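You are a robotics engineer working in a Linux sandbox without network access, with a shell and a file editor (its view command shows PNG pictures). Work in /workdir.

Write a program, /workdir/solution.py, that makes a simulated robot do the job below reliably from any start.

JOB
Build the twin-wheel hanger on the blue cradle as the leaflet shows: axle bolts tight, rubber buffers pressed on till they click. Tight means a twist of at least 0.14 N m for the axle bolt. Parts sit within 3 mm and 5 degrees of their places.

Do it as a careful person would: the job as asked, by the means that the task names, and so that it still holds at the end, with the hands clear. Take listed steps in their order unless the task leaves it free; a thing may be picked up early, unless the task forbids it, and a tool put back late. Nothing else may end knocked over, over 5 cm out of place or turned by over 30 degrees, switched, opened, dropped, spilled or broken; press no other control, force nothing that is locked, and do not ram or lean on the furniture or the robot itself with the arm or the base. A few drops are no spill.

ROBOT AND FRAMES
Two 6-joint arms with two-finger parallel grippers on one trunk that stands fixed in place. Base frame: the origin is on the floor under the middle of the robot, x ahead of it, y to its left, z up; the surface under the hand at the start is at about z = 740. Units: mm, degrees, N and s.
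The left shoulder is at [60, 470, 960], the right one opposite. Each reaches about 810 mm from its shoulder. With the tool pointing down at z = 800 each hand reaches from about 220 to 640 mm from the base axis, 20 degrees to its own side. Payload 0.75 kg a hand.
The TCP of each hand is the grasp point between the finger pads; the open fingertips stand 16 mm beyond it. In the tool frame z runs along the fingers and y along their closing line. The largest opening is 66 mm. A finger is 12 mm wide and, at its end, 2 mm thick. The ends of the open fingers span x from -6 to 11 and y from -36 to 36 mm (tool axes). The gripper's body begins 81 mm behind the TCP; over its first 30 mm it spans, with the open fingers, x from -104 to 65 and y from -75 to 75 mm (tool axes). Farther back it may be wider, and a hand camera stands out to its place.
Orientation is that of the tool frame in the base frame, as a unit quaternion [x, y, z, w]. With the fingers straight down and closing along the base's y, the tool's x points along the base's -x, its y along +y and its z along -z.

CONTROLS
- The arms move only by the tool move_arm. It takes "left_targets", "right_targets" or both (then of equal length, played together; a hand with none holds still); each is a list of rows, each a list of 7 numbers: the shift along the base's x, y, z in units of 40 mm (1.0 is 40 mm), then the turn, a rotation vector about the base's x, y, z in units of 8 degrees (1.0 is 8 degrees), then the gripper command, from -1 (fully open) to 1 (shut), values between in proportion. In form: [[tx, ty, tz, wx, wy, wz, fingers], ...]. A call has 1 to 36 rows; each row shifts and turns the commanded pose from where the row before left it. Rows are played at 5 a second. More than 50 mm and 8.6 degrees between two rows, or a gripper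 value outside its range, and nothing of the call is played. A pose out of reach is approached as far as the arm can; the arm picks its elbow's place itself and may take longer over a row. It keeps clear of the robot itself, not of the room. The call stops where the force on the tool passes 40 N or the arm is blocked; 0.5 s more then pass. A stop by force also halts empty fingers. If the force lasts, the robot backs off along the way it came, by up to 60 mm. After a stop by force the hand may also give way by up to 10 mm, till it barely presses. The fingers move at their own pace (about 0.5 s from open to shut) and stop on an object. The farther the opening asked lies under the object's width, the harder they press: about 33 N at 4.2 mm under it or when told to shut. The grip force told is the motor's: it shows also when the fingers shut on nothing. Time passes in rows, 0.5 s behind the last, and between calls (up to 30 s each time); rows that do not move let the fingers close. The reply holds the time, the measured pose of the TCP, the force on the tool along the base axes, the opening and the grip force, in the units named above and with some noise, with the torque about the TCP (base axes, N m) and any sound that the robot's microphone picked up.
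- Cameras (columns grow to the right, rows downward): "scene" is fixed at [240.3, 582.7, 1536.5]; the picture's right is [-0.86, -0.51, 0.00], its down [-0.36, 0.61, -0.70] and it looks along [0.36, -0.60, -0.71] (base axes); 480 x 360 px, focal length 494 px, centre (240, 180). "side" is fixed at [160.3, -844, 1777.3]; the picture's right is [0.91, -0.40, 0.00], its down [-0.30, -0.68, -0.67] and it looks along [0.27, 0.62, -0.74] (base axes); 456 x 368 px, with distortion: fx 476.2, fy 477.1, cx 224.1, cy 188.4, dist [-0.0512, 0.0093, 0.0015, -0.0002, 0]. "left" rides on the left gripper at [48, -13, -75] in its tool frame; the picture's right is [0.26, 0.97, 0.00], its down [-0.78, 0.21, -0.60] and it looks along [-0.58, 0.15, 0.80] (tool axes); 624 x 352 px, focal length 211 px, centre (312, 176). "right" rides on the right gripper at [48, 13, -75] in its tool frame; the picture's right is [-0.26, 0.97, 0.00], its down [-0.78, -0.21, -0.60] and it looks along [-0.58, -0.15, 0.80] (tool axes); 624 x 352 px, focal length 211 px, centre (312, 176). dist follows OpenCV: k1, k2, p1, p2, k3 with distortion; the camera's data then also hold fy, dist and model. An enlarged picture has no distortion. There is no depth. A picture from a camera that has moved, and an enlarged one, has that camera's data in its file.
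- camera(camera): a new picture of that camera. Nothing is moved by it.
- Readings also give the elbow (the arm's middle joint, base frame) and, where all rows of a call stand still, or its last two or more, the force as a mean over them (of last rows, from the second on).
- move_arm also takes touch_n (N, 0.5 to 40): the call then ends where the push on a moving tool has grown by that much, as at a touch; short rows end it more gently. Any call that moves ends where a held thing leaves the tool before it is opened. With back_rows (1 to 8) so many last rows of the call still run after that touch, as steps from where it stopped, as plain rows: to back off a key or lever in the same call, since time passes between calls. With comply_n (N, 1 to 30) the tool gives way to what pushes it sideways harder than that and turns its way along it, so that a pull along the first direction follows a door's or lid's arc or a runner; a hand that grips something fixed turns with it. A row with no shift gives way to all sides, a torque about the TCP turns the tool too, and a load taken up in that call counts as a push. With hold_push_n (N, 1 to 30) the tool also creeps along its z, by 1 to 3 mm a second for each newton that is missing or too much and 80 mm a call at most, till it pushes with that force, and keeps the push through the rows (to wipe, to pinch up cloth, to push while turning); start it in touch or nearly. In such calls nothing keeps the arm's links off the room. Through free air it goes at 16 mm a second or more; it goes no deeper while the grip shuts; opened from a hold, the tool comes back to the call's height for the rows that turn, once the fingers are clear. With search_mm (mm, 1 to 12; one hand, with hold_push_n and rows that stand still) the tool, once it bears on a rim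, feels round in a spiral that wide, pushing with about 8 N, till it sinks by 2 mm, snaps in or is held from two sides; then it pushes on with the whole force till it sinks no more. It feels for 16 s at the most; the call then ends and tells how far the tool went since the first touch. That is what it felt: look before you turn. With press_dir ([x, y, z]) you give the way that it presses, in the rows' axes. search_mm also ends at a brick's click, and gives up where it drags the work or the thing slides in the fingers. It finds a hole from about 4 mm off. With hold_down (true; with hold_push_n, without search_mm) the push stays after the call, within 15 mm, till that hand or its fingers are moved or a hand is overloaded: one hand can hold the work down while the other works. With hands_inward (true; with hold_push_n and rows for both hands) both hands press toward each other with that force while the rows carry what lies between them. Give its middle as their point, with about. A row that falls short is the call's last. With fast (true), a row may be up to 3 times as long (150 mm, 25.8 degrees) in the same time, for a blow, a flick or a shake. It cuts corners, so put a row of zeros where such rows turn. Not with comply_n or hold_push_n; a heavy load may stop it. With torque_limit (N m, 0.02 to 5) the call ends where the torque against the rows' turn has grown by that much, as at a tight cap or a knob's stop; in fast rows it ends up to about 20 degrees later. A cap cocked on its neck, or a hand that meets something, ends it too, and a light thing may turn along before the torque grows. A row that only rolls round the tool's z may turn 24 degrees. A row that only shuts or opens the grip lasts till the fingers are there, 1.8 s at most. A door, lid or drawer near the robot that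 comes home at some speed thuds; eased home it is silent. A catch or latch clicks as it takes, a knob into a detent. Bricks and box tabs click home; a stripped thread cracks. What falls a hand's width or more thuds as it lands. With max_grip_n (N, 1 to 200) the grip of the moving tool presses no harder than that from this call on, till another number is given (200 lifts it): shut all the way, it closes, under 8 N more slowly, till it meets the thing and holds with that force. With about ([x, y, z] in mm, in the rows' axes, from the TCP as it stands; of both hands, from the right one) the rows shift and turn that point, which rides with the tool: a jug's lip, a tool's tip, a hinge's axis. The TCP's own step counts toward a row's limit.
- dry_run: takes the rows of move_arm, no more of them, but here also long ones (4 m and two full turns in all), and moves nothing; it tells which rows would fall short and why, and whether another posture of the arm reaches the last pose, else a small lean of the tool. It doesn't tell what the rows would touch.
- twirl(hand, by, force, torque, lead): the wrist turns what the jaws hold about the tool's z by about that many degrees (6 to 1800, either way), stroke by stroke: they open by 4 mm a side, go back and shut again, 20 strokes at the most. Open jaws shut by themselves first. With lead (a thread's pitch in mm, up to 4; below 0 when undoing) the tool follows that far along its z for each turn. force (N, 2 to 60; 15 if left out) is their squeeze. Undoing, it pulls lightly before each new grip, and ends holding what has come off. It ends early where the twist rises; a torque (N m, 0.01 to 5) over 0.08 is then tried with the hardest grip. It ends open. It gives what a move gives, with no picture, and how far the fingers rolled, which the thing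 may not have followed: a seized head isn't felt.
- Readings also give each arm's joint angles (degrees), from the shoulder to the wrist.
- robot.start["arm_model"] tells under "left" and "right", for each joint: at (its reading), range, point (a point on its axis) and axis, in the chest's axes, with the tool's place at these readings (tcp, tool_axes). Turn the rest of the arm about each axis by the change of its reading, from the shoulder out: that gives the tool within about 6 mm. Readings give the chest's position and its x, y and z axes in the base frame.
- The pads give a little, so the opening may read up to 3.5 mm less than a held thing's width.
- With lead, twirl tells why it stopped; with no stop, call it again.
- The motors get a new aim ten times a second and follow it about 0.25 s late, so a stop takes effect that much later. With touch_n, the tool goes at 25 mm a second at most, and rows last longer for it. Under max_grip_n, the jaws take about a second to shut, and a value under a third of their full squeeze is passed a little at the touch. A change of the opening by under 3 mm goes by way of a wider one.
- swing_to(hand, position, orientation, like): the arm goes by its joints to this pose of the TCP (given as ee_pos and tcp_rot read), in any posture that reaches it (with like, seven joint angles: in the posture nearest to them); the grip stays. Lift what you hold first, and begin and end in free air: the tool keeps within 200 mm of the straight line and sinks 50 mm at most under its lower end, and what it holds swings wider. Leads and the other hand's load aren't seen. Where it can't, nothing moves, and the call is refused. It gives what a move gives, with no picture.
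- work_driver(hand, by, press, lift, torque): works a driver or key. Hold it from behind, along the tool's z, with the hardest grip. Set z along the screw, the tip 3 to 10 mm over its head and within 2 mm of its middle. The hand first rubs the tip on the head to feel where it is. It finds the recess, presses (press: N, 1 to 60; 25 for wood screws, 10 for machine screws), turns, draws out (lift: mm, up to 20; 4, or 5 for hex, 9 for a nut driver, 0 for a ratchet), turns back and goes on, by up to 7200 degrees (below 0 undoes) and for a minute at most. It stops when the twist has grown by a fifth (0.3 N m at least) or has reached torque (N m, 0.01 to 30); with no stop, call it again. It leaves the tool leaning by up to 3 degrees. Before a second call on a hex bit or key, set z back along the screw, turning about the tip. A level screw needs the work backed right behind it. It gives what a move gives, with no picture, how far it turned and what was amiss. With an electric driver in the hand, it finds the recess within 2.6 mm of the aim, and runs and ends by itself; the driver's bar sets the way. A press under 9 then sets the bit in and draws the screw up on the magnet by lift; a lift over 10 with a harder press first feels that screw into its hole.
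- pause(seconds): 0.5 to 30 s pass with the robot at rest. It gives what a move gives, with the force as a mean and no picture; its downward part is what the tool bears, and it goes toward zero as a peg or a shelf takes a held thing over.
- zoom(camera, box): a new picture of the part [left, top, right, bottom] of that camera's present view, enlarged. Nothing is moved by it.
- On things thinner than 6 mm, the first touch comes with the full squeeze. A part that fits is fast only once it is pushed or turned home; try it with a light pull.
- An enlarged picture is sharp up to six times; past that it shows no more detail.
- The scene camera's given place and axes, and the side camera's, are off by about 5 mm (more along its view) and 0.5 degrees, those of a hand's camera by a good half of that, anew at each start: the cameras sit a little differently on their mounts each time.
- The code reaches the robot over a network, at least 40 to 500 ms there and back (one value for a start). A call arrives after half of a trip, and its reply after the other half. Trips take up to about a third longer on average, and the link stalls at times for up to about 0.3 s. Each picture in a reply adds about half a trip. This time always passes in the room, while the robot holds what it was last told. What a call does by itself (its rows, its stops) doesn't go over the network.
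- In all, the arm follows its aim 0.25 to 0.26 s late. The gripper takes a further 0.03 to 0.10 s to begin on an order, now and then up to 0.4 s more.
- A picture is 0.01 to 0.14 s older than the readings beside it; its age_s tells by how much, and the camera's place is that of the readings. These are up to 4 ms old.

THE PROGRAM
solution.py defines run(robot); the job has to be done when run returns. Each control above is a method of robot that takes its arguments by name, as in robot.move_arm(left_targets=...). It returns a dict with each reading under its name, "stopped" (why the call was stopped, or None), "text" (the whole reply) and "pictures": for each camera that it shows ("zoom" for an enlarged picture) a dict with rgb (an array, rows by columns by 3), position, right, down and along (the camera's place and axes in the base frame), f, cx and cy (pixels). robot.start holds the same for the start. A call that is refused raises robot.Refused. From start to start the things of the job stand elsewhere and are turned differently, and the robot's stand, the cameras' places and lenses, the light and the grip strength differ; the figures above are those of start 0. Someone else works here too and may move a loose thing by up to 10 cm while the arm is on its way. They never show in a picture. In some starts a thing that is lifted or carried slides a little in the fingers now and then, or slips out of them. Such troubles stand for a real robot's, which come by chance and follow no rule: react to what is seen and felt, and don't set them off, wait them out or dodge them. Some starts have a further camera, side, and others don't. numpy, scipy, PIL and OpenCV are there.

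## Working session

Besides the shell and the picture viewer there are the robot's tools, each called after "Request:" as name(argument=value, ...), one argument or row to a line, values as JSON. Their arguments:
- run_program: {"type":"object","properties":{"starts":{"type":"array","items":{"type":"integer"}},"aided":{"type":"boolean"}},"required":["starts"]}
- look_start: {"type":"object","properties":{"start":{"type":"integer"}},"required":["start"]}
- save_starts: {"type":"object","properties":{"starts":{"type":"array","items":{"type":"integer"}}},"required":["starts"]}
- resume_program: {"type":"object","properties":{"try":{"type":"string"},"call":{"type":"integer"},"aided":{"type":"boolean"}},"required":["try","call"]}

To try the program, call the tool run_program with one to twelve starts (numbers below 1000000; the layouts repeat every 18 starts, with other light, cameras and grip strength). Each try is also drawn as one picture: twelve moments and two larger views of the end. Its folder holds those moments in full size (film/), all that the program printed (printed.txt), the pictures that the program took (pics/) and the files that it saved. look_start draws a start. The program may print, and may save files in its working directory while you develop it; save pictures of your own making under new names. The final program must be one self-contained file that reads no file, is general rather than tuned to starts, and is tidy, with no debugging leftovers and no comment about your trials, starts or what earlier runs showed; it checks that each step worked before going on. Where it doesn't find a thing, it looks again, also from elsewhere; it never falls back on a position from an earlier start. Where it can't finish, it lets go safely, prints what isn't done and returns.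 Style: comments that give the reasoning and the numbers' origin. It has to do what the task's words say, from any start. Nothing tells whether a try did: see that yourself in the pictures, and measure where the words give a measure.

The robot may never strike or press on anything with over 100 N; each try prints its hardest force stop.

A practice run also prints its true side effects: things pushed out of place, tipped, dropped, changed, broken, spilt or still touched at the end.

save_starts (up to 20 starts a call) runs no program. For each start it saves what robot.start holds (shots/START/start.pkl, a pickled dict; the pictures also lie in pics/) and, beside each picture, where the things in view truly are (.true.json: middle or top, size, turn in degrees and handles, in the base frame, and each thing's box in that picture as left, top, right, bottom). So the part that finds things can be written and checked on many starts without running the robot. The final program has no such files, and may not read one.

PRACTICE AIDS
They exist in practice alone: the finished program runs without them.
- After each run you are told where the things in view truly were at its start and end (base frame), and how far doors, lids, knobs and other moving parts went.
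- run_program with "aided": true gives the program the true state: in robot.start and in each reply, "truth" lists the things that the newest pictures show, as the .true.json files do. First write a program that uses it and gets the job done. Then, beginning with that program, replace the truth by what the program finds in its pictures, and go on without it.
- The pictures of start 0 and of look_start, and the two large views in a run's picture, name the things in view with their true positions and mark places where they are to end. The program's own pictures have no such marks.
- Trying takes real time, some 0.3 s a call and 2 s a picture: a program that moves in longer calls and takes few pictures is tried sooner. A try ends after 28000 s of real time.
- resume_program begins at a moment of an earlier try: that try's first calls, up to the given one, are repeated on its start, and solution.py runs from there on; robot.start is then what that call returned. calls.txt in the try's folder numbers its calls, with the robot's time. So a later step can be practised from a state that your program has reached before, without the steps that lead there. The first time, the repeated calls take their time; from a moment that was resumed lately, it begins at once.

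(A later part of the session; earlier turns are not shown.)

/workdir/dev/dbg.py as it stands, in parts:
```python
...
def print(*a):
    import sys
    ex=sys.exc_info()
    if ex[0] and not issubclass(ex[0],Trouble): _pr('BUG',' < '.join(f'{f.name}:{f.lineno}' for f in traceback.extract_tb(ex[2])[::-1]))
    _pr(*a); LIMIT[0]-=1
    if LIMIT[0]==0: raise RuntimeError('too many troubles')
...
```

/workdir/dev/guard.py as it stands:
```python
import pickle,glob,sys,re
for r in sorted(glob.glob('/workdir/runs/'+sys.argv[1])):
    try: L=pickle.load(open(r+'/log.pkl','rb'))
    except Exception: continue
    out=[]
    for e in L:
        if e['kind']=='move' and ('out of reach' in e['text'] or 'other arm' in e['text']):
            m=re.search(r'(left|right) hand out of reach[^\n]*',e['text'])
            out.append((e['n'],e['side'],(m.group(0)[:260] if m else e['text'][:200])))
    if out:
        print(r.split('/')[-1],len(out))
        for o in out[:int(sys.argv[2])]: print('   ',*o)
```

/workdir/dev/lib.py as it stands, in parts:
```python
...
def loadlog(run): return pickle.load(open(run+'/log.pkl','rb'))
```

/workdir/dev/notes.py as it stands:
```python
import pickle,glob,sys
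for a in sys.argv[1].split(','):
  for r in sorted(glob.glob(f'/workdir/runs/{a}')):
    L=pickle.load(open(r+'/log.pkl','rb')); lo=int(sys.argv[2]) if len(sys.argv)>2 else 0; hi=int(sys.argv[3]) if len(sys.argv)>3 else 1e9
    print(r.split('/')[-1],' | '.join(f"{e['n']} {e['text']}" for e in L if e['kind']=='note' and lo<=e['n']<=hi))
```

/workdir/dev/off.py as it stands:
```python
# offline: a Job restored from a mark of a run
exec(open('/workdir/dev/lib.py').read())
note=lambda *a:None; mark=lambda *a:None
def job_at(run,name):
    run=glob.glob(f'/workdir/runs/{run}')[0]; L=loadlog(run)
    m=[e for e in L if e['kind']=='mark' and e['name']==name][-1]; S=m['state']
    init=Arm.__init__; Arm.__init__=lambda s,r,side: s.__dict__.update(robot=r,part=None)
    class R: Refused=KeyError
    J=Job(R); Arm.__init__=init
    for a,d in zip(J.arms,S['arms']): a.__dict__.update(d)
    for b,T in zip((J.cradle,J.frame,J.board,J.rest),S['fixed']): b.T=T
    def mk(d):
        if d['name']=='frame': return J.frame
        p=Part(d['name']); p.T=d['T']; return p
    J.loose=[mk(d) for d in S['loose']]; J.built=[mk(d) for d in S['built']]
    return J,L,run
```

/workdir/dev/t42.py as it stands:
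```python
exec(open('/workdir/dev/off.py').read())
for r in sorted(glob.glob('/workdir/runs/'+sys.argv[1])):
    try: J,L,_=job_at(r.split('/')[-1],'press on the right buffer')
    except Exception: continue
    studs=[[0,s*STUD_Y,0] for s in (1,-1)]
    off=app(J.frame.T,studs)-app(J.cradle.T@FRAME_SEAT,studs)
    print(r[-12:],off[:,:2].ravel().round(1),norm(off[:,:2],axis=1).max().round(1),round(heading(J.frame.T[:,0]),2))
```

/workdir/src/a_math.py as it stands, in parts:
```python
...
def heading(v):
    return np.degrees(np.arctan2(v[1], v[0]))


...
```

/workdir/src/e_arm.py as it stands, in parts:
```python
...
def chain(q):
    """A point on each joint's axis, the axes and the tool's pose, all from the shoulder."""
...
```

Request:
run_program(
  starts=[271,272,273,275,276,277,279,280,281,283,284,287],
)

```text
start 271: the program ran to its end; ended at 1550 s after 928 calls; force stops 0; side effects: none; picture: runs/037_start271/film.png
truly, at the start (base frame, mm): hanger frame middle [495.0, 217.0, 765.0], turned -2.0 degrees; nylon wheel middle [346.0, 19.0, 749.0], turned 120.0 degrees; brass bush middle [524.0, -217.0, 773.0], turned -90.0 degrees; axle washer middle [474.0, -217.0, 770.0], turned -90.0 degrees; nylon wheel middle [349.0, -135.0, 749.0], turned -159.0 degrees; brass bush middle [524.0, -269.0, 773.0], turned -90.0 degrees; axle washer middle [474.0, -269.0, 770.0], turned -90.0 degrees; axle bolt middle [450.0, -148.0, 747.0], turned 5.0 degrees; rubber buffer middle [424.0, -217.0, 769.0], turned -90.0 degrees; axle bolt middle [343.0, -289.0, 747.0], turned 40.0 degrees; rubber buffer middle [424.0, -269.0, 769.0], turned -90.0 degrees; frame rest middle [447.0, 266.0, 746.0], turned 167.0 degrees; axle board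 middle [499.0, -243.0, 756.0], turned -90.0 degrees; nylon guide middle [435.0, -395.0, 753.0], turned -84.0 degrees; coil spring middle [345.0, -430.0, 751.0], turned -95.0 degrees; nylon guide middle [425.0, -455.0, 753.0], turned -98.0 degrees
truly, at the end (base frame, mm): hanger frame middle [486.0, 0.0, 770.0], turned -91.0 degrees; nylon wheel middle [535.0, 50.0, 769.0], turned -116.0 degrees; brass bush middle [535.0, 50.0, 773.0], turned -2.0 degrees; axle washer middle [535.0, 49.0, 788.0], turned -170.0 degrees; nylon wheel middle [534.0, -50.0, 769.0], turned 21.0 degrees; brass bush middle [534.0, -51.0, 773.0], turned -167.0 degrees; axle washer middle [534.0, -51.0, 788.0], turned 25.0 degrees; axle bolt middle [535.0, 49.0, 778.0], turned 98.0 degrees; rubber buffer middle [536.0, 105.0, 770.0], turned -134.0 degrees; axle bolt middle [534.0, -51.0, 778.0], turned 146.0 degrees; rubber buffer middle [533.0, -107.0, 770.0], turned 141.0 degrees; anti-jump disc middle [360.0, 450.0, 749.0], turned -90.0 degrees; coil spring middle [345.0, -430.0, 751.0], turned -95.0 degrees; anti-jump disc middle [345.0, 530.0, 749.0], turned -90.0 degrees; nylon guide middle [425.0, -455.0, 753.0], turned -98.0 degrees; wax pot middle [460.0, 435.0, 763.0], turned -90.0 degrees
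378 put in the right bush: the bush does not go into the wheel
457 lay on the left washer: the washer is not in line with its bush
928 The hanger is built.
928 calls 928 sim 1550 real 2433

start 272: the program ran to its end; ended at 1246 s after 843 calls; force stops 0; side effects: none; picture: runs/037_start272/film.png
truly, at the start (base frame, mm): hanger frame middle [407.0, 341.0, 765.0], turned 47.0 degrees; nylon wheel middle [342.0, 60.0, 749.0], turned -60.0 degrees; brass bush middle [511.0, -54.0, 773.0], turned -86.0 degrees; axle washer middle [462.0, -58.0, 770.0], turned -86.0 degrees; nylon wheel middle [344.0, -194.0, 749.0], turned -64.0 degrees; brass bush middle [515.0, -106.0, 773.0], turned -86.0 degrees; axle washer middle [466.0, -110.0, 770.0], turned -86.0 degrees; axle bolt middle [625.0, -208.0, 747.0], turned 1.0 degrees; rubber buffer middle [412.0, -62.0, 769.0], turned -86.0 degrees; axle bolt middle [468.0, -179.0, 747.0], turned 9.0 degrees; rubber buffer middle [416.0, -113.0, 769.0], turned -86.0 degrees; axle board middle [489.0, -82.0, 756.0], turned -86.0 degrees; coil spring middle [345.0, -330.0, 751.0], turned -95.0 degrees; frame rest middle [447.0, 368.0, 746.0], turned -159.0 degrees; nylon guide middle [435.0, -295.0, 753.0], turned -84.0 degrees; nylon guide middle [425.0, -355.0, 753.0], turned -98.0 degrees
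truly, at the end (base frame, mm): hanger frame middle [486.0, 101.0, 770.0], turned -89.0 degrees; nylon wheel middle [534.0, 151.0, 769.0], turned -175.0 degrees; brass bush middle [534.0, 151.0, 773.0], turned -40.0 degrees; axle washer middle [534.0, 151.0, 788.0], turned -30.0 degrees; nylon wheel middle [535.0, 51.0, 769.0], turned 49.0 degrees; brass bush middle [535.0, 51.0, 773.0], turned -24.0 degrees; axle washer middle [535.0, 51.0, 788.0], turned -28.0 degrees; axle bolt middle [535.0, 51.0, 778.0], turned 106.0 degrees; rubber buffer middle [533.0, 207.0, 770.0], turned -129.0 degrees; axle bolt middle [534.0, 151.0, 778.0], turned 53.0 degrees; rubber buffer middle [536.0, -5.0, 770.0], turned 5.0 degrees; latch bar middle [345.0, -530.0, 746.0], turned -88.0 degrees; anti-jump disc middle [360.0, 550.0, 749.0], turned -90.0 degrees; wax pot middle [460.0, 535.0, 763.0], turned -90.0 degrees; coil spring middle [345.0, -330.0, 751.0], turned -95.0 degrees; nylon guide middle [425.0, -355.0, 753.0], turned -98.0 degrees
437 put in the left bolt: the left arm was stopped in row 8 (left hand): the held thing left the tool
843 The hanger is built.
843 calls 843 sim 1246 real 2007

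start 273: the program ran to its end; ended at 1228 s after 820 calls; force stops 0; side effects: none; picture: runs/037_start273/film.png
truly, at the start (base frame, mm): hanger frame middle [494.0, 213.0, 766.0], turned -18.0 degrees; nylon wheel middle [313.0, 0.0, 749.0], turned -154.0 degrees; brass bush middle [508.0, -252.0, 773.0], turned -93.0 degrees; axle washer middle [458.0, -249.0, 770.0], turned -93.0 degrees; nylon wheel middle [309.0, -369.0, 749.0], turned -146.0 degrees; brass bush middle [505.0, -304.0, 773.0], turned -93.0 degrees; axle washer middle [455.0, -301.0, 770.0], turned -93.0 degrees; axle bolt middle [494.0, -192.0, 747.0], turned -95.0 degrees; rubber buffer middle [408.0, -246.0, 769.0], turned -93.0 degrees; axle bolt middle [608.0, -166.0, 747.0], turned 102.0 degrees; rubber buffer middle [405.0, -298.0, 769.0], turned -93.0 degrees; coil spring middle [345.0, -480.0, 751.0], turned -95.0 degrees; nylon guide middle [435.0, -445.0, 753.0], turned -84.0 degrees; nylon guide middle [425.0, -505.0, 753.0], turned -98.0 degrees; axle board middle [481.0, -277.0, 756.0], turned -93.0 degrees; frame rest middle [507.0, 231.0, 746.0], turned -174.0 degrees
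truly, at the end (base frame, mm): hanger frame middle [486.0, -50.0, 770.0], turned -90.0 degrees; nylon wheel middle [535.0, 0.0, 769.0], turned -50.0 degrees; brass bush middle [535.0, 0.0, 773.0], turned -8.0 degrees; axle washer middle [535.0, 0.0, 788.0], turned -9.0 degrees; nylon wheel middle [534.0, -101.0, 769.0], turned 13.0 degrees; brass bush middle [534.0, -100.0, 773.0], turned 33.0 degrees; axle washer middle [534.0, -100.0, 788.0], turned 77.0 degrees; axle bolt middle [534.0, -100.0, 778.0], turned -5.0 degrees; rubber buffer middle [535.0, 56.0, 770.0], turned 131.0 degrees; axle bolt middle [535.0, 0.0, 778.0], turned 68.0 degrees; rubber buffer middle [534.0, -156.0, 770.0], turned 155.0 degrees; coil spring middle [345.0, -480.0, 751.0], turned -95.0 degrees; anti-jump disc middle [345.0, 480.0, 749.0], turned -90.0 degrees; anti-jump disc middle [360.0, 400.0, 749.0], turned -90.0 degrees; nylon guide middle [425.0, -505.0, 753.0], turned -98.0 degrees; nylon guide middle [435.0, -445.0, 753.0], turned -84.0 degrees
146 slide in the left wheel: the wheel is not where it was expected
820 The hanger is built.
820 calls 820 sim 1228 real 2077

start 275: the program ran to its end; ended at 1701 s after 1039 calls; force stops 0; side effects: none; picture: runs/037_start275/film.png
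truly, at the start (base frame, mm): hanger frame middle [374.0, 264.0, 765.0], turned 52.0 degrees; nylon wheel middle [318.0, 45.0, 749.0], turned -171.0 degrees; brass bush middle [565.0, -157.0, 773.0], turned -83.0 degrees; axle washer middle [515.0, -163.0, 770.0], turned -83.0 degrees; nylon wheel middle [362.0, -92.0, 749.0], turned 1.0 degrees; brass bush middle [571.0, -209.0, 773.0], turned -83.0 degrees; axle washer middle [521.0, -214.0, 770.0], turned -83.0 degrees; axle bolt middle [298.0, -187.0, 747.0], turned 35.0 degrees; rubber buffer middle [466.0, -168.0, 769.0], turned -83.0 degrees; axle bolt middle [596.0, -17.0, 747.0], turned 18.0 degrees; rubber buffer middle [472.0, -220.0, 769.0], turned -83.0 degrees; frame rest middle [421.0, 293.0, 746.0], turned -176.0 degrees; nylon guide middle [435.0, -345.0, 753.0], turned -84.0 degrees; coil spring middle [345.0, -380.0, 751.0], turned -95.0 degrees; nylon guide middle [425.0, -405.0, 753.0], turned -98.0 degrees; axle board middle [543.0, -186.0, 756.0], turned -83.0 degrees
truly, at the end (base frame, mm): hanger frame middle [486.0, 50.0, 770.0], turned -89.0 degrees; nylon wheel middle [534.0, 101.0, 769.0], turned 10.0 degrees; brass bush middle [534.0, 101.0, 773.0], turned -123.0 degrees; axle washer middle [534.0, 101.0, 788.0], turned -34.0 degrees; nylon wheel middle [535.0, 1.0, 769.0], turned 99.0 degrees; brass bush middle [535.0, 1.0, 773.0], turned -21.0 degrees; axle washer middle [535.0, 1.0, 788.0], turned 0.0 degrees; axle bolt middle [535.0, 1.0, 778.0], turned 146.0 degrees; rubber buffer middle [533.0, 157.0, 770.0], turned -161.0 degrees; axle bolt middle [534.0, 101.0, 778.0], turned -67.0 degrees; rubber buffer middle [535.0, -55.0, 770.0], turned 79.0 degrees; anti-jump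 disc middle [360.0, 500.0, 749.0], turned -90.0 degrees; coil spring middle [345.0, -380.0, 751.0], turned -95.0 degrees; latch bar middle [345.0, -580.0, 746.0], turned -88.0 degrees; anti-jump disc middle [345.0, 580.0, 749.0], turned -90.0 degrees; wax pot middle [460.0, 485.0, 763.0], turned -90.0 degrees
296 put in the left bush: the right arm was stopped in row 7 (right hand): the held thing left the tool
368 put in the left bush: the left arm was stopped in row 2 (left hand): the held thing left the tool
1014 press on the right buffer: the frame stands askew on its pins
1039 The hanger is built.
1039 calls 1039 sim 1701 real 2569

start 276: the program ran to its end; ended at 1739 s after 1038 calls; force stops 0; side effects: none; picture: runs/037_start276/film.png
truly, at the start (base frame, mm): hanger frame middle [525.0, 257.0, 766.0], turned 94.0 degrees; nylon wheel middle [381.0, -158.0, 749.0], turned 8.0 degrees; brass bush middle [566.0, -193.0, 773.0], turned -91.0 degrees; axle washer middle [516.0, -192.0, 770.0], turned -91.0 degrees; nylon wheel middle [373.0, -260.0, 749.0], turned 69.0 degrees; brass bush middle [565.0, -245.0, 773.0], turned -91.0 degrees; axle washer middle [515.0, -244.0, 770.0], turned -91.0 degrees; axle bolt middle [676.0, -91.0, 747.0], turned -32.0 degrees; rubber buffer middle [466.0, -192.0, 769.0], turned -91.0 degrees; axle bolt middle [660.0, -342.0, 747.0], turned -106.0 degrees; rubber buffer middle [465.0, -244.0, 769.0], turned -91.0 degrees; frame rest middle [496.0, 258.0, 746.0], turned -158.0 degrees; coil spring middle [395.0, -430.0, 751.0], turned -95.0 degrees; nylon guide middle [485.0, -395.0, 753.0], turned -84.0 degrees; axle board middle [541.0, -218.0, 756.0], turned -91.0 degrees; nylon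 guide middle [475.0, -455.0, 753.0], turned -98.0 degrees
truly, at the end (base frame, mm): hanger frame middle [536.0, 0.0, 770.0], turned -90.0 degrees; nylon wheel middle [584.0, 51.0, 769.0], turned 24.0 degrees; brass bush middle [584.0, 51.0, 773.0], turned -54.0 degrees; axle washer middle [584.0, 51.0, 788.0], turned 170.0 degrees; nylon wheel middle [585.0, -49.0, 769.0], turned 172.0 degrees; brass bush middle [585.0, -49.0, 773.0], turned -2.0 degrees; axle washer middle [585.0, -49.0, 788.0], turned -3.0 degrees; axle bolt middle [584.0, 51.0, 778.0], turned 58.0 degrees; rubber buffer middle [584.0, 107.0, 770.0], turned 159.0 degrees; axle bolt middle [585.0, -49.0, 778.0], turned 51.0 degrees; rubber buffer middle [585.0, -105.0, 770.0], turned 81.0 degrees; coil spring middle [395.0, -430.0, 751.0], turned -95.0 degrees; anti-jump disc middle [395.0, 530.0, 749.0], turned -90.0 degrees; anti-jump disc middle [410.0, 450.0, 749.0], turned -90.0 degrees; nylon guide middle [475.0, -455.0, 753.0], turned -98.0 degrees; nylon guide middle [485.0, -395.0, 753.0], turned -84.0 degrees
168 slide in the left wheel: the wheel is not where it was expected
399 put in the right bush: the bush has moved in the fingers
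478 lay on the left washer: the washer is not in line with its bush
622 put in the left bolt: the bolt has moved in the fingers
1038 The hanger is built.
1038 calls 1038 sim 1739 real 2640

start 277: the program ran to its end; ended at 1160 s after 841 calls; force stops 0; side effects: none; picture: runs/037_start277/film.png
truly, at the start (base frame, mm): hanger frame middle [345.0, 349.0, 766.0], turned -68.0 degrees; nylon wheel middle [273.0, -89.0, 749.0], turned 47.0 degrees; brass bush middle [520.0, -84.0, 773.0], turned -89.0 degrees; axle washer middle [470.0, -84.0, 770.0], turned -89.0 degrees; nylon wheel middle [321.0, -217.0, 749.0], turned -78.0 degrees; brass bush middle [521.0, -136.0, 773.0], turned -89.0 degrees; axle washer middle [471.0, -136.0, 770.0], turned -89.0 degrees; axle bolt middle [298.0, 16.0, 747.0], turned -118.0 degrees; rubber buffer middle [420.0, -85.0, 769.0], turned -89.0 degrees; axle bolt middle [595.0, -246.0, 747.0], turned -11.0 degrees; rubber buffer middle [421.0, -137.0, 769.0], turned -89.0 degrees; nylon guide middle [385.0, -295.0, 753.0], turned -84.0 degrees; frame rest middle [389.0, 372.0, 746.0], turned -159.0 degrees; nylon guide middle [375.0, -355.0, 753.0], turned -98.0 degrees; latch plate middle [495.0, -335.0, 749.0], turned -87.0 degrees; leaflet middle [655.0, 232.0, 873.0], turned -84.0 degrees
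truly, at the end (base frame, mm): hanger frame middle [436.0, 100.0, 770.0], turned -90.0 degrees; nylon wheel middle [484.0, 150.0, 769.0], turned -142.0 degrees; brass bush middle [484.0, 150.0, 773.0], turned -101.0 degrees; axle washer middle [484.0, 150.0, 788.0], turned -40.0 degrees; nylon wheel middle [484.0, 50.0, 769.0], turned 153.0 degrees; brass bush middle [484.0, 50.0, 773.0], turned -40.0 degrees; axle washer middle [484.0, 50.0, 788.0], turned -6.0 degrees; axle bolt middle [484.0, 150.0, 778.0], turned 33.0 degrees; rubber buffer middle [484.0, 206.0, 770.0], turned -131.0 degrees; axle bolt middle [485.0, 50.0, 778.0], turned 97.0 degrees; rubber buffer middle [485.0, -6.0, 770.0], turned 46.0 degrees; anti-jump disc middle [310.0, 550.0, 749.0], turned -90.0 degrees; wax pot middle [410.0, 535.0, 763.0], turned -90.0 degrees; latch bar middle [295.0, -530.0, 746.0], turned -88.0 degrees; nylon guide middle [375.0, -355.0, 753.0], turned -98.0 degrees; coil spring middle [295.0, -330.0, 751.0], turned -95.0 degrees
451 put in the left bolt: the left arm was stopped in row 8 (left hand): the held thing left the tool
841 The hanger is built.
841 calls 841 sim 1160 real 1954

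start 279: the program ran to its end; ended at 1468 s after 943 calls; force stops 0; side effects: none; picture: runs/037_start279/film.png
truly, at the start (base frame, mm): hanger frame middle [445.0, 238.0, 761.0], turned 67.0 degrees; nylon wheel middle [310.0, 9.0, 749.0], turned 135.0 degrees; brass bush middle [482.0, -203.0, 773.0], turned -73.0 degrees; axle washer middle [434.0, -218.0, 770.0], turned -73.0 degrees; nylon wheel middle [284.0, -297.0, 749.0], turned -13.0 degrees; brass bush middle [497.0, -253.0, 773.0], turned -73.0 degrees; axle washer middle [449.0, -268.0, 770.0], turned -73.0 degrees; axle bolt middle [341.0, -110.0, 747.0], turned -171.0 degrees; rubber buffer middle [386.0, -233.0, 769.0], turned -73.0 degrees; axle bolt middle [584.0, -36.0, 747.0], turned -165.0 degrees; rubber buffer middle [402.0, -282.0, 769.0], turned -73.0 degrees; nylon guide middle [385.0, -395.0, 753.0], turned -84.0 degrees; latch plate middle [495.0, -435.0, 749.0], turned -87.0 degrees; nylon guide middle [375.0, -455.0, 753.0], turned -98.0 degrees; axle board middle [466.0, -235.0, 756.0], turned -73.0 degrees; coil spring middle [295.0, -430.0, 751.0], turned -95.0 degrees
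truly, at the end (base frame, mm): hanger frame middle [436.0, 0.0, 770.0], turned -90.0 degrees; nylon wheel middle [485.0, 50.0, 769.0], turned -81.0 degrees; brass bush middle [485.0, 50.0, 773.0], turned 25.0 degrees; axle washer middle [485.0, 50.0, 788.0], turned 6.0 degrees; nylon wheel middle [484.0, -50.0, 769.0], turned 149.0 degrees; brass bush middle [484.0, -50.0, 773.0], turned 43.0 degrees; axle washer middle [484.0, -50.0, 788.0], turned 56.0 degrees; axle bolt middle [484.0, -50.0, 778.0], turned 61.0 degrees; rubber buffer middle [485.0, 106.0, 770.0], turned -163.0 degrees; axle bolt middle [485.0, 50.0, 778.0], turned 79.0 degrees; rubber buffer middle [484.0, -106.0, 770.0], turned 55.0 degrees; anti-jump disc middle [310.0, 450.0, 749.0], turned -90.0 degrees; wax pot middle [410.0, 435.0, 763.0], turned -90.0 degrees; nylon guide middle [375.0, -455.0, 753.0], turned -98.0 degrees; coil spring middle [295.0, -430.0, 751.0], turned -95.0 degrees; floor guide middle [410.0, 525.0, 757.0], turned -102.0 degrees
235 slide in the right wheel: the right arm was stopped in row 8 (right hand): the held thing left the tool
353 put in the right bush: the bush is not where it was expected
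943 The hanger is built.
943 calls 943 sim 1468 real 2293

start 280: the program ran to its end; ended at 1556 s after 933 calls; force stops 0; side effects: none; picture: runs/037_start280/film.png
truly, at the start (base frame, mm): hanger frame middle [410.0, 296.0, 766.0], turned -172.0 degrees; nylon wheel middle [395.0, 73.0, 749.0], turned -31.0 degrees; brass bush middle [590.0, -149.0, 773.0], turned -90.0 degrees; axle washer middle [540.0, -149.0, 770.0], turned -90.0 degrees; nylon wheel middle [417.0, -296.0, 749.0], turned 114.0 degrees; brass bush middle [590.0, -201.0, 773.0], turned -90.0 degrees; axle washer middle [540.0, -201.0, 770.0], turned -90.0 degrees; axle bolt middle [723.0, -187.0, 747.0], turned -15.0 degrees; rubber buffer middle [490.0, -149.0, 769.0], turned -90.0 degrees; axle bolt middle [597.0, -82.0, 747.0], turned -83.0 degrees; rubber buffer middle [490.0, -201.0, 769.0], turned -90.0 degrees; coil spring middle [395.0, -380.0, 751.0], turned -95.0 degrees; frame rest middle [409.0, 304.0, 746.0], turned -172.0 degrees; nylon guide middle [485.0, -345.0, 753.0], turned -84.0 degrees; nylon guide middle [475.0, -405.0, 753.0], turned -98.0 degrees; axle board middle [565.0, -175.0, 756.0], turned -90.0 degrees
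truly, at the end (base frame, mm): hanger frame middle [536.0, 49.0, 770.0], turned -90.0 degrees; nylon wheel middle [585.0, 99.0, 769.0], turned 92.0 degrees; nylon wheel middle [584.0, -1.0, 769.0], turned -31.0 degrees; brass bush middle [584.0, -1.0, 773.0], turned -18.0 degrees; axle washer middle [584.0, -1.0, 788.0], turned -3.0 degrees; axle bolt middle [584.0, -1.0, 778.0], turned 90.0 degrees; rubber buffer middle [585.0, 155.0, 770.0], turned 63.0 degrees; axle bolt middle [584.0, 99.0, 778.0], turned 39.0 degrees; rubber buffer middle [584.0, -57.0, 770.0], turned 0.0 degrees; anti-jump disc middle [410.0, 500.0, 749.0], turned -90.0 degrees; latch bar middle [395.0, -580.0, 746.0], turned -88.0 degrees; coil spring middle [395.0, -380.0, 751.0], turned -95.0 degrees; anti-jump disc middle [395.0, 580.0, 749.0], turned -90.0 degrees; nylon guide middle [475.0, -405.0, 753.0], turned -98.0 degrees; wax pot middle [510.0, 485.0, 763.0], turned -90.0 degrees; frame rest middle [409.0, 304.0, 746.0], turned -173.0 degrees
933 The hanger is built.
933 calls 933 sim 1556 real 2371

start 281: the program ran to its end; ended at 1244 s after 862 calls; force stops 0; side effects: none; picture: runs/037_start281/film.png
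truly, at the start (base frame, mm): hanger frame middle [435.0, 234.0, 766.0], turned 162.0 degrees; nylon wheel middle [338.0, -176.0, 749.0], turned 0.0 degrees; brass bush middle [540.0, -249.0, 773.0], turned -90.0 degrees; axle washer middle [490.0, -249.0, 770.0], turned -90.0 degrees; nylon wheel middle [325.0, -367.0, 749.0], turned 118.0 degrees; brass bush middle [540.0, -301.0, 773.0], turned -90.0 degrees; axle washer middle [490.0, -301.0, 770.0], turned -90.0 degrees; axle bolt middle [349.0, -250.0, 747.0], turned -152.0 degrees; rubber buffer middle [440.0, -249.0, 769.0], turned -90.0 degrees; axle bolt middle [419.0, -195.0, 747.0], turned 115.0 degrees; rubber buffer middle [440.0, -301.0, 769.0], turned -90.0 degrees; coil spring middle [345.0, -480.0, 751.0], turned -95.0 degrees; nylon guide middle [435.0, -445.0, 753.0], turned -84.0 degrees; nylon guide middle [425.0, -505.0, 753.0], turned -98.0 degrees; frame rest middle [437.0, 241.0, 746.0], turned 162.0 degrees; latch plate middle [545.0, -485.0, 749.0], turned -87.0 degrees
truly, at the end (base frame, mm): hanger frame middle [486.0, -51.0, 770.0], turned -91.0 degrees; nylon wheel middle [535.0, -1.0, 769.0], turned 102.0 degrees; brass bush middle [535.0, -1.0, 773.0], turned -13.0 degrees; axle washer middle [535.0, -1.0, 788.0], turned 5.0 degrees; nylon wheel middle [534.0, -101.0, 769.0], turned -74.0 degrees; brass bush middle [534.0, -101.0, 773.0], turned -13.0 degrees; axle washer middle [534.0, -101.0, 788.0], turned 5.0 degrees; axle bolt middle [534.0, -101.0, 778.0], turned 52.0 degrees; rubber buffer middle [535.0, 55.0, 770.0], turned 81.0 degrees; axle bolt middle [535.0, -1.0, 778.0], turned 89.0 degrees; rubber buffer middle [533.0, -157.0, 770.0], turned 149.0 degrees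; anti-jump disc middle [345.0, 480.0, 749.0], turned -90.0 degrees; coil spring middle [345.0, -480.0, 751.0], turned -95.0 degrees; anti-jump disc middle [360.0, 400.0, 749.0], turned -90.0 degrees; nylon guide middle [425.0, -505.0, 753.0], turned -98.0 degrees; nylon guide middle [435.0, -445.0, 753.0], turned -84.0 degrees
430 put in the left bolt: the grip on the bolt failed
862 The hanger is built.
862 calls 862 sim 1244 real 2012

start 283: the program ran to its end; ended at 1566 s after 968 calls; force stops 0; side effects: none; picture: runs/037_start283/film.png
truly, at the start (base frame, mm): hanger frame middle [467.0, 227.0, 766.0], turned 30.0 degrees; nylon wheel middle [340.0, -93.0, 749.0], turned 50.0 degrees; brass bush middle [515.0, -208.0, 773.0], turned -74.0 degrees; axle washer middle [467.0, -222.0, 770.0], turned -74.0 degrees; nylon wheel middle [318.0, -272.0, 749.0], turned -131.0 degrees; brass bush middle [530.0, -258.0, 773.0], turned -74.0 degrees; axle washer middle [482.0, -272.0, 770.0], turned -74.0 degrees; axle bolt middle [555.0, -147.0, 747.0], turned -153.0 degrees; rubber buffer middle [419.0, -236.0, 769.0], turned -74.0 degrees; axle bolt middle [595.0, 49.0, 747.0], turned 158.0 degrees; rubber buffer middle [434.0, -285.0, 769.0], turned -74.0 degrees; nylon guide middle [435.0, -395.0, 753.0], turned -84.0 degrees; nylon guide middle [425.0, -455.0, 753.0], turned -98.0 degrees; coil spring middle [345.0, -430.0, 751.0], turned -95.0 degrees; latch plate middle [545.0, -435.0, 749.0], turned -87.0 degrees; axle board middle [498.0, -240.0, 756.0], turned -74.0 degrees
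truly, at the end (base frame, mm): hanger frame middle [487.0, -1.0, 770.0], turned -90.0 degrees; nylon wheel middle [535.0, 49.0, 769.0], turned 110.0 degrees; brass bush middle [535.0, 49.0, 773.0], turned 7.0 degrees; axle washer middle [536.0, 49.0, 788.0], turned -144.0 degrees; nylon wheel middle [535.0, -51.0, 769.0], turned 30.0 degrees; brass bush middle [535.0, -51.0, 773.0], turned 22.0 degrees; axle washer middle [535.0, -51.0, 788.0], turned 42.0 degrees; axle bolt middle [535.0, -51.0, 778.0], turned 65.0 degrees; rubber buffer middle [536.0, 105.0, 770.0], turned 13.0 degrees; axle bolt middle [536.0, 49.0, 778.0], turned 134.0 degrees; rubber buffer middle [535.0, -107.0, 770.0], turned 78.0 degrees; coil spring middle [345.0, -430.0, 751.0], turned -95.0 degrees; anti-jump disc middle [345.0, 530.0, 749.0], turned -90.0 degrees; anti-jump disc middle [360.0, 450.0, 749.0], turned -90.0 degrees; nylon guide middle [425.0, -455.0, 753.0], turned -98.0 degrees; nylon guide middle [435.0, -395.0, 753.0], turned -84.0 degrees
345 put in the right bush: the bush does not go into the wheel
464 put in the left bolt: the grip on the bolt failed
477 put in the left bolt: the bolt is not where it was expected
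654 put in the right bolt: the grip on the bolt failed
941 press on the right buffer: the frame stands askew on its pins
968 The hanger is built.
968 calls 968 sim 1566 real 2477

start 284: the program ran to its end; ended at 1349 s after 963 calls; force stops 0; side effects: none; picture: runs/037_start284/film.png
truly, at the start (base frame, mm): hanger frame middle [448.0, 411.0, 766.0], turned 141.0 degrees; nylon wheel middle [330.0, 93.0, 749.0], turned -90.0 degrees; brass bush middle [548.0, -40.0, 773.0], turned -89.0 degrees; axle washer middle [498.0, -40.0, 770.0], turned -89.0 degrees; nylon wheel middle [431.0, -172.0, 749.0], turned 98.0 degrees; brass bush middle [549.0, -92.0, 773.0], turned -89.0 degrees; axle washer middle [499.0, -92.0, 770.0], turned -89.0 degrees; axle bolt middle [649.0, -159.0, 747.0], turned 91.0 degrees; rubber buffer middle [448.0, -41.0, 769.0], turned -89.0 degrees; axle bolt middle [294.0, -150.0, 747.0], turned 127.0 degrees; rubber buffer middle [449.0, -93.0, 769.0], turned -89.0 degrees; nylon guide middle [435.0, -245.0, 753.0], turned -84.0 degrees; coil spring middle [345.0, -280.0, 751.0], turned -95.0 degrees; axle board middle [523.0, -66.0, 756.0], turned -89.0 degrees; nylon guide middle [425.0, -305.0, 753.0], turned -98.0 degrees; frame rest middle [412.0, 392.0, 746.0], turned 179.0 degrees
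truly, at the end (base frame, mm): hanger frame middle [486.0, 151.0, 770.0], turned -90.0 degrees; nylon wheel middle [534.0, 200.0, 769.0], turned -164.0 degrees; brass bush middle [534.0, 200.0, 773.0], turned -39.0 degrees; axle washer middle [535.0, 200.0, 788.0], turned -54.0 degrees; nylon wheel middle [535.0, 100.0, 769.0], turned -14.0 degrees; brass bush middle [534.0, 100.0, 773.0], turned -99.0 degrees; axle washer middle [534.0, 100.0, 788.0], turned -51.0 degrees; axle bolt middle [534.0, 200.0, 778.0], turned 122.0 degrees; rubber buffer middle [535.0, 256.0, 770.0], turned -45.0 degrees; axle bolt middle [534.0, 100.0, 778.0], turned 133.0 degrees; rubber buffer middle [534.0, 44.0, 770.0], turned -55.0 degrees; latch bar middle [345.0, -480.0, 746.0], turned -88.0 degrees; anti-jump disc middle [360.0, 600.0, 749.0], turned -90.0 degrees; frame rest middle [411.0, 391.0, 746.0], turned 179.0 degrees; wax pot middle [460.0, 585.0, 763.0], turned -90.0 degrees; nylon guide middle [425.0, -305.0, 753.0], turned -98.0 degrees
81 put the frame on its pins: the frame tips in the fingers
114 put the frame on its pins: the frame tips in the fingers
513 lay on the left washer: the washer is not in line with its bush
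963 The hanger is built.
963 calls 963 sim 1349 real 2070

start 287: the program ran to its end; ended at 1315 s after 858 calls; force stops 0; side effects: none; picture: runs/037_start287/film.png
truly, at the start (base frame, mm): hanger frame middle [410.0, 271.0, 772.0], turned 164.0 degrees; nylon wheel middle [315.0, 0.0, 749.0], turned -30.0 degrees; brass bush middle [447.0, -141.0, 773.0], turned -100.0 degrees; axle washer middle [398.0, -132.0, 770.0], turned -100.0 degrees; nylon wheel middle [288.0, -296.0, 749.0], turned -40.0 degrees; brass bush middle [438.0, -192.0, 773.0], turned -100.0 degrees; axle washer middle [389.0, -183.0, 770.0], turned -100.0 degrees; axle bolt middle [658.0, -232.0, 747.0], turned -26.0 degrees; rubber buffer middle [349.0, -123.0, 769.0], turned -100.0 degrees; axle bolt middle [592.0, -230.0, 747.0], turned 69.0 degrees; rubber buffer middle [340.0, -174.0, 769.0], turned -100.0 degrees; latch plate middle [495.0, -385.0, 749.0], turned -87.0 degrees; nylon guide middle [385.0, -345.0, 753.0], turned -84.0 degrees; nylon guide middle [375.0, -405.0, 753.0], turned -98.0 degrees; coil spring middle [295.0, -380.0, 751.0], turned -95.0 degrees; axle board middle [418.0, -162.0, 756.0], turned -100.0 degrees
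truly, at the end (base frame, mm): hanger frame middle [436.0, 50.0, 770.0], turned -90.0 degrees; nylon wheel middle [485.0, 100.0, 769.0], turned 138.0 degrees; brass bush middle [485.0, 100.0, 773.0], turned 18.0 degrees; axle washer middle [485.0, 99.0, 788.0], turned -33.0 degrees; nylon wheel middle [484.0, 0.0, 769.0], turned 170.0 degrees; brass bush middle [484.0, 0.0, 773.0], turned 28.0 degrees; axle washer middle [484.0, 0.0, 788.0], turned 84.0 degrees; axle bolt middle [484.0, 0.0, 778.0], turned 170.0 degrees; rubber buffer middle [485.0, 156.0, 770.0], turned 14.0 degrees; axle bolt middle [485.0, 100.0, 778.0], turned 102.0 degrees; rubber buffer middle [484.0, -56.0, 770.0], turned 130.0 degrees; anti-jump disc middle [310.0, 500.0, 749.0], turned -90.0 degrees; wax pot middle [410.0, 485.0, 763.0], turned -90.0 degrees; nylon guide middle [375.0, -405.0, 753.0], turned -98.0 degrees; coil spring middle [295.0, -380.0, 751.0], turned -95.0 degrees; anti-jump disc middle [295.0, 580.0, 749.0], turned -90.0 degrees
257 put in the left bush: the bush is not where it was expected
430 lay on the right washer: the washer is not in line with its bush
807 press on the right buffer: the buffer is not where it was expected
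858 The hanger is built.
858 calls 858 sim 1315 real 2044
```

View /workdir/runs/037_start280/film.png

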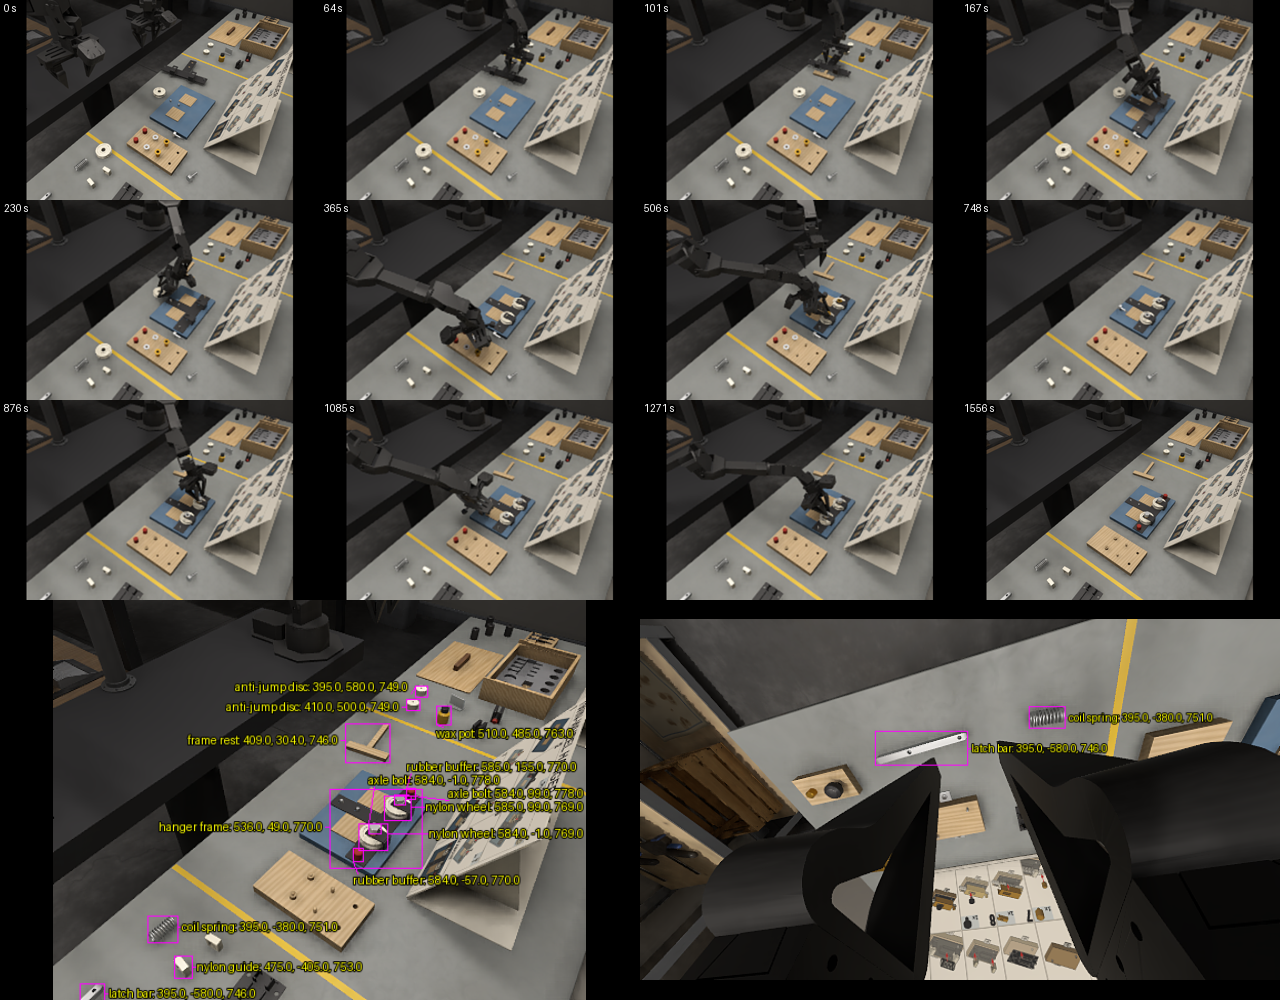

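```bash
cd /workdir; python3 dev/t42.py '037*'; python3 dev/guard.py '037*' 3; python3 dev/notes.py '037*280' 200 933 | tr '|' '\n' | grep -E 'off|tight|stands|buffer|peck' | cut -c1-100; for r in runs/037*; do python3 dev/notes.py $(basename $r) | tr '|' '\n' | grep -E ' tight' | cut -c1-80 | tr '\n' ';'; echo; done
```

```text
037_start271 [ 0.4 -0.6 -1.6 -0.6] 1.7 -0.56
037_start272 [-1.6  1.3  0.6  1.3] 2.1 0.6
037_start273 [-0.1 -0.  -0.8 -0. ] 0.8 -0.2
037_start275 [-1.2  0.7  0.6  0.7] 1.4 0.5
037_start276 [-1.2  0.7  0.3  0.7] 1.4 0.42
037_start277 [-1.3 -0.   0.2 -0. ] 1.3 0.41
037_start279 [-0.1 -0.2 -1.3 -0.2] 1.3 -0.32
037_start280 [-0.5 -0.3 -0.8 -0.3] 0.9 -0.08
037_start281 [ 0.4 -1.  -1.5 -1. ] 1.8 -0.51
037_start283 [ 0.5 -0.4 -0.5 -0.4] 0.6 -0.26
037_start284 [-0.7  0.5 -0.5  0.5] 0.8 0.05
037_start287 [ 0.5 -0.4 -1.4 -0.4] 1.5 -0.5
037_start280 201 wheel off [-0.1 -0.3  0.4] 
 246 wheel off [1.  0.1 0.3] 
 305 peck bush 0.0 [-0.5 -0.6] 0.0 
 321 bush off [-0.2  0.   0.3] 
 359 peck bush 0.3 [-0.1 -0.2] 0.0 
 373 bush off [-0.2 -0.1  0.3] 
 437 washer off [-0.5 -0.3  0.5] 
 469 washer off [-0.1 -0.6  0.5] 
 535 peck bolt -2.4 [ 0.6 -0.7] 0.0 
 549 stands 0.5 [-0.3  0.3  3.6] 
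 553 stands 0.6 [-0.2  0.1  4.1] 
 626 tight 18 19.4 0.05 [0.05, 0.19, 0.06, 0.25, 0.2] 24.9 
 630 stands 0.71 [-0.3  0.2  0.2] 
 702 peck bolt -0.5 [ 0.7 -0.4] 0.0 
 717 stands 0.82 [0.3 0.1 3.2] 
 722 stands 0.64 [-0.2 -0.4  4. ] 
 793 tight 18 19.4 0.04 [0.07, 0.16, 0.15, 0.3, 0.18] 25.5 
 797 stands 0.7 [-0.6 -0.1  0.2] 
 797 buffer r (-20, 'top') 7.0 stage 
 824 buffer l (-25, 'top') 1.9  
 866 buffer True 6 [-0.  -0.2 -0.7] 
 877 buffer off [ 0.1  0.1 -0. ] 
 877 buffer r (-35, 'top') 2.7  
 924 buffer True 6 [-0.7 -0.9 -2.1] 
 930 buffer off [ 0.  -0.2 -0.1] 
 665 tight 19 18.5 0.04 [0.06, 0.13, 0.23, 0.28, 0.27] 33.1 ; 802 tight 18 18.5 0.05 [0.07, 0.14, 0.19, 0.27, 0.39] 32.8 ;
 587 tight 19 18.2 0.05 [0.05, 0.07, 0.11, 0.34, 0.37] 23.8 ; 746 tight 19 19.4 0.04 [0.1, 0.17, 0.38, 0.24, 0.2] 24.2 ;
 567 tight 19 18.8 0.04 [0.07, 0.05, 0.22, 0.21, 0.2] 22.3 ; 719 tight 18 19.2 0.04 [0.05, 0.09, 0.09, 0.26, 0.26] 22.2 ;
 762 tight 19 19.5 0.05 [0.05, 0.11, 0.26, 0.22, 0.31] 20.9 ; 902 tight 19 19.2 0.05 [0.06, 0.18, 0.13, 0.19, 0.2] 21.4 ;
 767 tight 18 18.5 0.05 [0.06, 0.06, 0.2, 0.53, 0.44] 31.4 ; 909 tight 19 18.9 0.05 [0.07, 0.11, 0.15, 0.32, 0.2] 31.0 ;
 592 tight 18 19.1 0.035 [0.05, 0.09, 0.21, 0.37, 0.3] 26.0 ; 742 tight 19 18.2 0.04 [0.02, 0.08, 0.16, 0.28, 0.38] 26.2 ;
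 621 tight 18 19.4 0.05 [0.05, 0.09, 0.08, 0.28, 0.27] 22.4 ; 811 tight 19 18.7 0.05 [0.05, 0.1, 0.19, 0.29, 0.27] 21.9 ;
 626 tight 18 19.4 0.05 [0.05, 0.19, 0.06, 0.25, 0.2] 24.9 ; 793 tight 18 19.4 0.04 [0.07, 0.16, 0.15, 0.3, 0.18] 25.5 ;
 597 tight 18 19.2 0.04 [0.07, 0.09, 0.15, 0.13, 0.18] 22.5 ; 735 tight 18 20.0 0.04 [0.06, 0.05, 0.1, 0.09, 0.17] 22.1 ;
 638 tight 18 19.2 0.03 [0.04, 0.09, 0.28, 0.19, 0.26] 32.7 ; 814 tight 19 18.2 0.05 [0.06, 0.08, 0.2, 0.36, 0.38] 32.9 ;
 721 tight 18 19.3 0.05 [0.14, 0.21, 0.25, 0.4, 0.31] 22.9 ; 853 tight 18 19.3 0.04 [0.04, 0.03, 0.2, 0.25, 0.19] 23.2 ;
 611 tight 19 18.2 0.04 [0.06, 0.09, 0.19, 0.29, 0.33] 30.0 ; 743 tight 18 19.4 0.04 [0.14, 0.17, 0.21, 0.2, 0.27] 29.9 ;
```

```bash
cd /workdir && cat > dev/t46.py <<'EOF'
exec(open('/workdir/dev/lib.py').read())
for r in sorted(glob.glob('/workdir/runs/'+sys.argv[1])):
    L=loadlog(r); M={e['n']:e for e in L if e['kind']=='move'}; P={e['n']:e for e in L if e['kind']=='play'}
    for e in L:
        if e['kind']=='note' and e['text'].startswith('tight'):
            n=e['n']; bolt=[b['T'] for f in L if f['kind']=='fit' and f['by']=='find_standing' and f['n']<n for b in f['bodies']][-1]
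            row=[]
            for k in range(n-int(sys.argv[2]),n+1):
                m,p=M[k],P[k]; lever=(p['T'][:3,3]-bolt[:3,3])/1000
                Mz=m['M'][2]+np.cross(lever,m['F'])[2]
                az=heading(p['T'][:3,2]); aimaz=heading(chain(p['aim'])[2][:3,2])-heading(chain(p['q'])[2][:3,2])
                row.append(f"{az:.0f}:{m['w']:.1f}/{Mz:.2f}")
            print(r[-3:],n,e['text'].split()[-1],' '.join(row))
EOF
python3 dev/t46.py '037*' 7
```

```text
271 665 33.1 -32:18.0/0.07 -46:18.0/0.07 -62:18.0/0.06 -71:18.0/0.13 -10:34.0/-0.08 -16:18.0/0.24 -22:18.0/0.28 -29:18.5/0.27
271 802 32.8 10:18.0/0.04 70:34.0/-0.05 64:18.0/0.06 49:18.0/0.07 34:18.0/0.14 28:18.0/0.19 22:18.2/0.27 15:18.5/0.39
272 587 23.8 -6:18.0/0.04 -22:18.0/0.04 -36:18.0/0.05 -53:18.0/0.07 -63:18.0/0.11 2:34.0/-0.04 -7:18.2/0.34 -14:18.2/0.37
272 746 24.2 -31:18.0/0.10 -46:18.0/0.08 -62:18.0/0.10 -71:18.1/0.17 -10:34.1/-0.04 -16:18.2/0.39 -23:18.7/0.25 -28:19.4/0.21
273 567 22.3 64:18.0/0.05 49:18.0/-0.00 34:17.8/0.07 19:17.8/0.06 10:18.0/0.23 70:34.0/-0.07 64:18.2/0.22 58:18.8/0.20
273 719 22.2 50:18.0/0.01 35:18.0/0.06 21:18.0/0.05 11:18.0/0.09 70:34.0/-0.02 64:18.0/0.09 50:18.4/0.26 43:19.2/0.26
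275 762 20.9 -16:18.0/0.04 -30:18.0/0.06 -46:18.0/0.05 -62:18.0/0.11 -70:18.6/0.26 -10:33.6/-0.02 -15:18.9/0.22 -23:19.5/0.30
275 902 21.4 -56:18.0/0.06 -71:18.0/0.06 -79:18.0/0.07 -20:33.9/-0.03 -26:18.0/0.19 -32:18.3/0.14 -38:18.3/0.20 -44:19.2/0.21
276 767 31.4 -70:17.8/0.03 -10:33.9/0.01 -16:17.8/0.06 -31:17.8/0.06 -46:17.8/0.06 -61:17.8/0.21 -67:18.2/0.53 -70:18.5/0.45
276 909 31.0 34:17.8/0.01 19:17.8/0.06 10:17.8/0.07 70:33.9/-0.06 64:17.8/0.14 49:18.2/0.16 43:18.2/0.34 37:18.9/0.21
277 592 26.0 -42:18.0/0.05 -50:18.0/0.02 9:34.0/0.00 3:18.0/0.05 -11:18.0/0.09 -28:18.2/0.21 -35:18.4/0.37 -40:19.1/0.30
277 742 26.2 -31:18.0/0.04 -47:18.0/0.01 -63:18.0/0.02 -72:18.0/0.08 -11:34.0/0.02 -17:18.0/0.16 -23:18.2/0.28 -30:18.2/0.38
279 621 22.4 -44:18.0/-0.01 -59:18.0/0.07 -68:18.0/0.05 -9:34.1/-0.00 -15:18.0/0.09 -32:18.0/0.08 -46:18.7/0.28 -51:19.4/0.27
279 811 21.9 49:18.0/0.06 33:18.0/0.03 18:18.0/0.03 9:18.0/0.09 70:34.1/-0.02 64:18.0/0.19 57:18.3/0.29 51:18.7/0.28
280 626 24.9 -36:17.9/0.08 -52:17.9/0.03 -60:17.9/0.05 0:33.8/-0.05 -5:17.9/0.20 -12:17.9/0.07 -27:18.6/0.26 -33:19.4/0.21
280 793 25.5 11:17.9/0.08 70:33.8/-0.04 64:17.9/0.03 49:17.9/0.07 34:18.2/0.16 28:18.2/0.15 23:18.6/0.30 17:19.4/0.18
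281 597 22.5 -46:18.1/0.02 -61:18.1/0.06 -70:18.1/0.08 -10:34.0/-0.03 -16:18.1/0.10 -31:18.1/0.16 -37:18.5/0.13 -43:19.2/0.18
281 735 22.1 50:18.1/0.04 34:18.1/0.03 19:18.1/0.06 9:18.1/0.05 70:34.0/-0.02 65:18.1/0.10 49:18.1/0.09 34:20.0/0.18
283 638 32.7 -60:17.9/0.03 -70:17.9/0.08 -10:33.8/-0.08 -16:17.9/0.05 -31:17.9/0.09 -46:18.2/0.28 -52:18.5/0.19 -58:19.2/0.26
283 814 32.9 64:17.9/0.10 49:17.9/0.03 34:17.9/0.05 19:17.9/0.08 9:17.9/0.20 70:33.8/-0.02 64:18.2/0.37 58:18.2/0.39
284 721 22.9 -32:17.9/0.10 -40:17.9/0.05 21:33.9/0.01 13:17.9/0.14 6:18.2/0.21 0:18.2/0.25 -6:18.5/0.40 -13:19.3/0.31
284 853 23.2 -61:17.9/0.04 -70:17.9/0.03 -9:33.9/-0.03 -16:17.9/0.04 -32:17.9/0.03 -46:18.2/0.20 -52:18.5/0.25 -58:19.3/0.19
287 611 30.0 -15:17.9/0.03 -31:17.9/0.06 -47:17.9/0.06 -63:17.9/0.08 -71:17.9/0.18 -11:33.8/-0.03 -17:18.0/0.28 -23:18.2/0.32
287 743 29.9 19:17.9/0.08 80:33.8/-0.05 74:17.9/0.05 59:17.9/0.16 52:18.0/0.18 46:18.2/0.21 40:18.5/0.20 34:19.4/0.27
```

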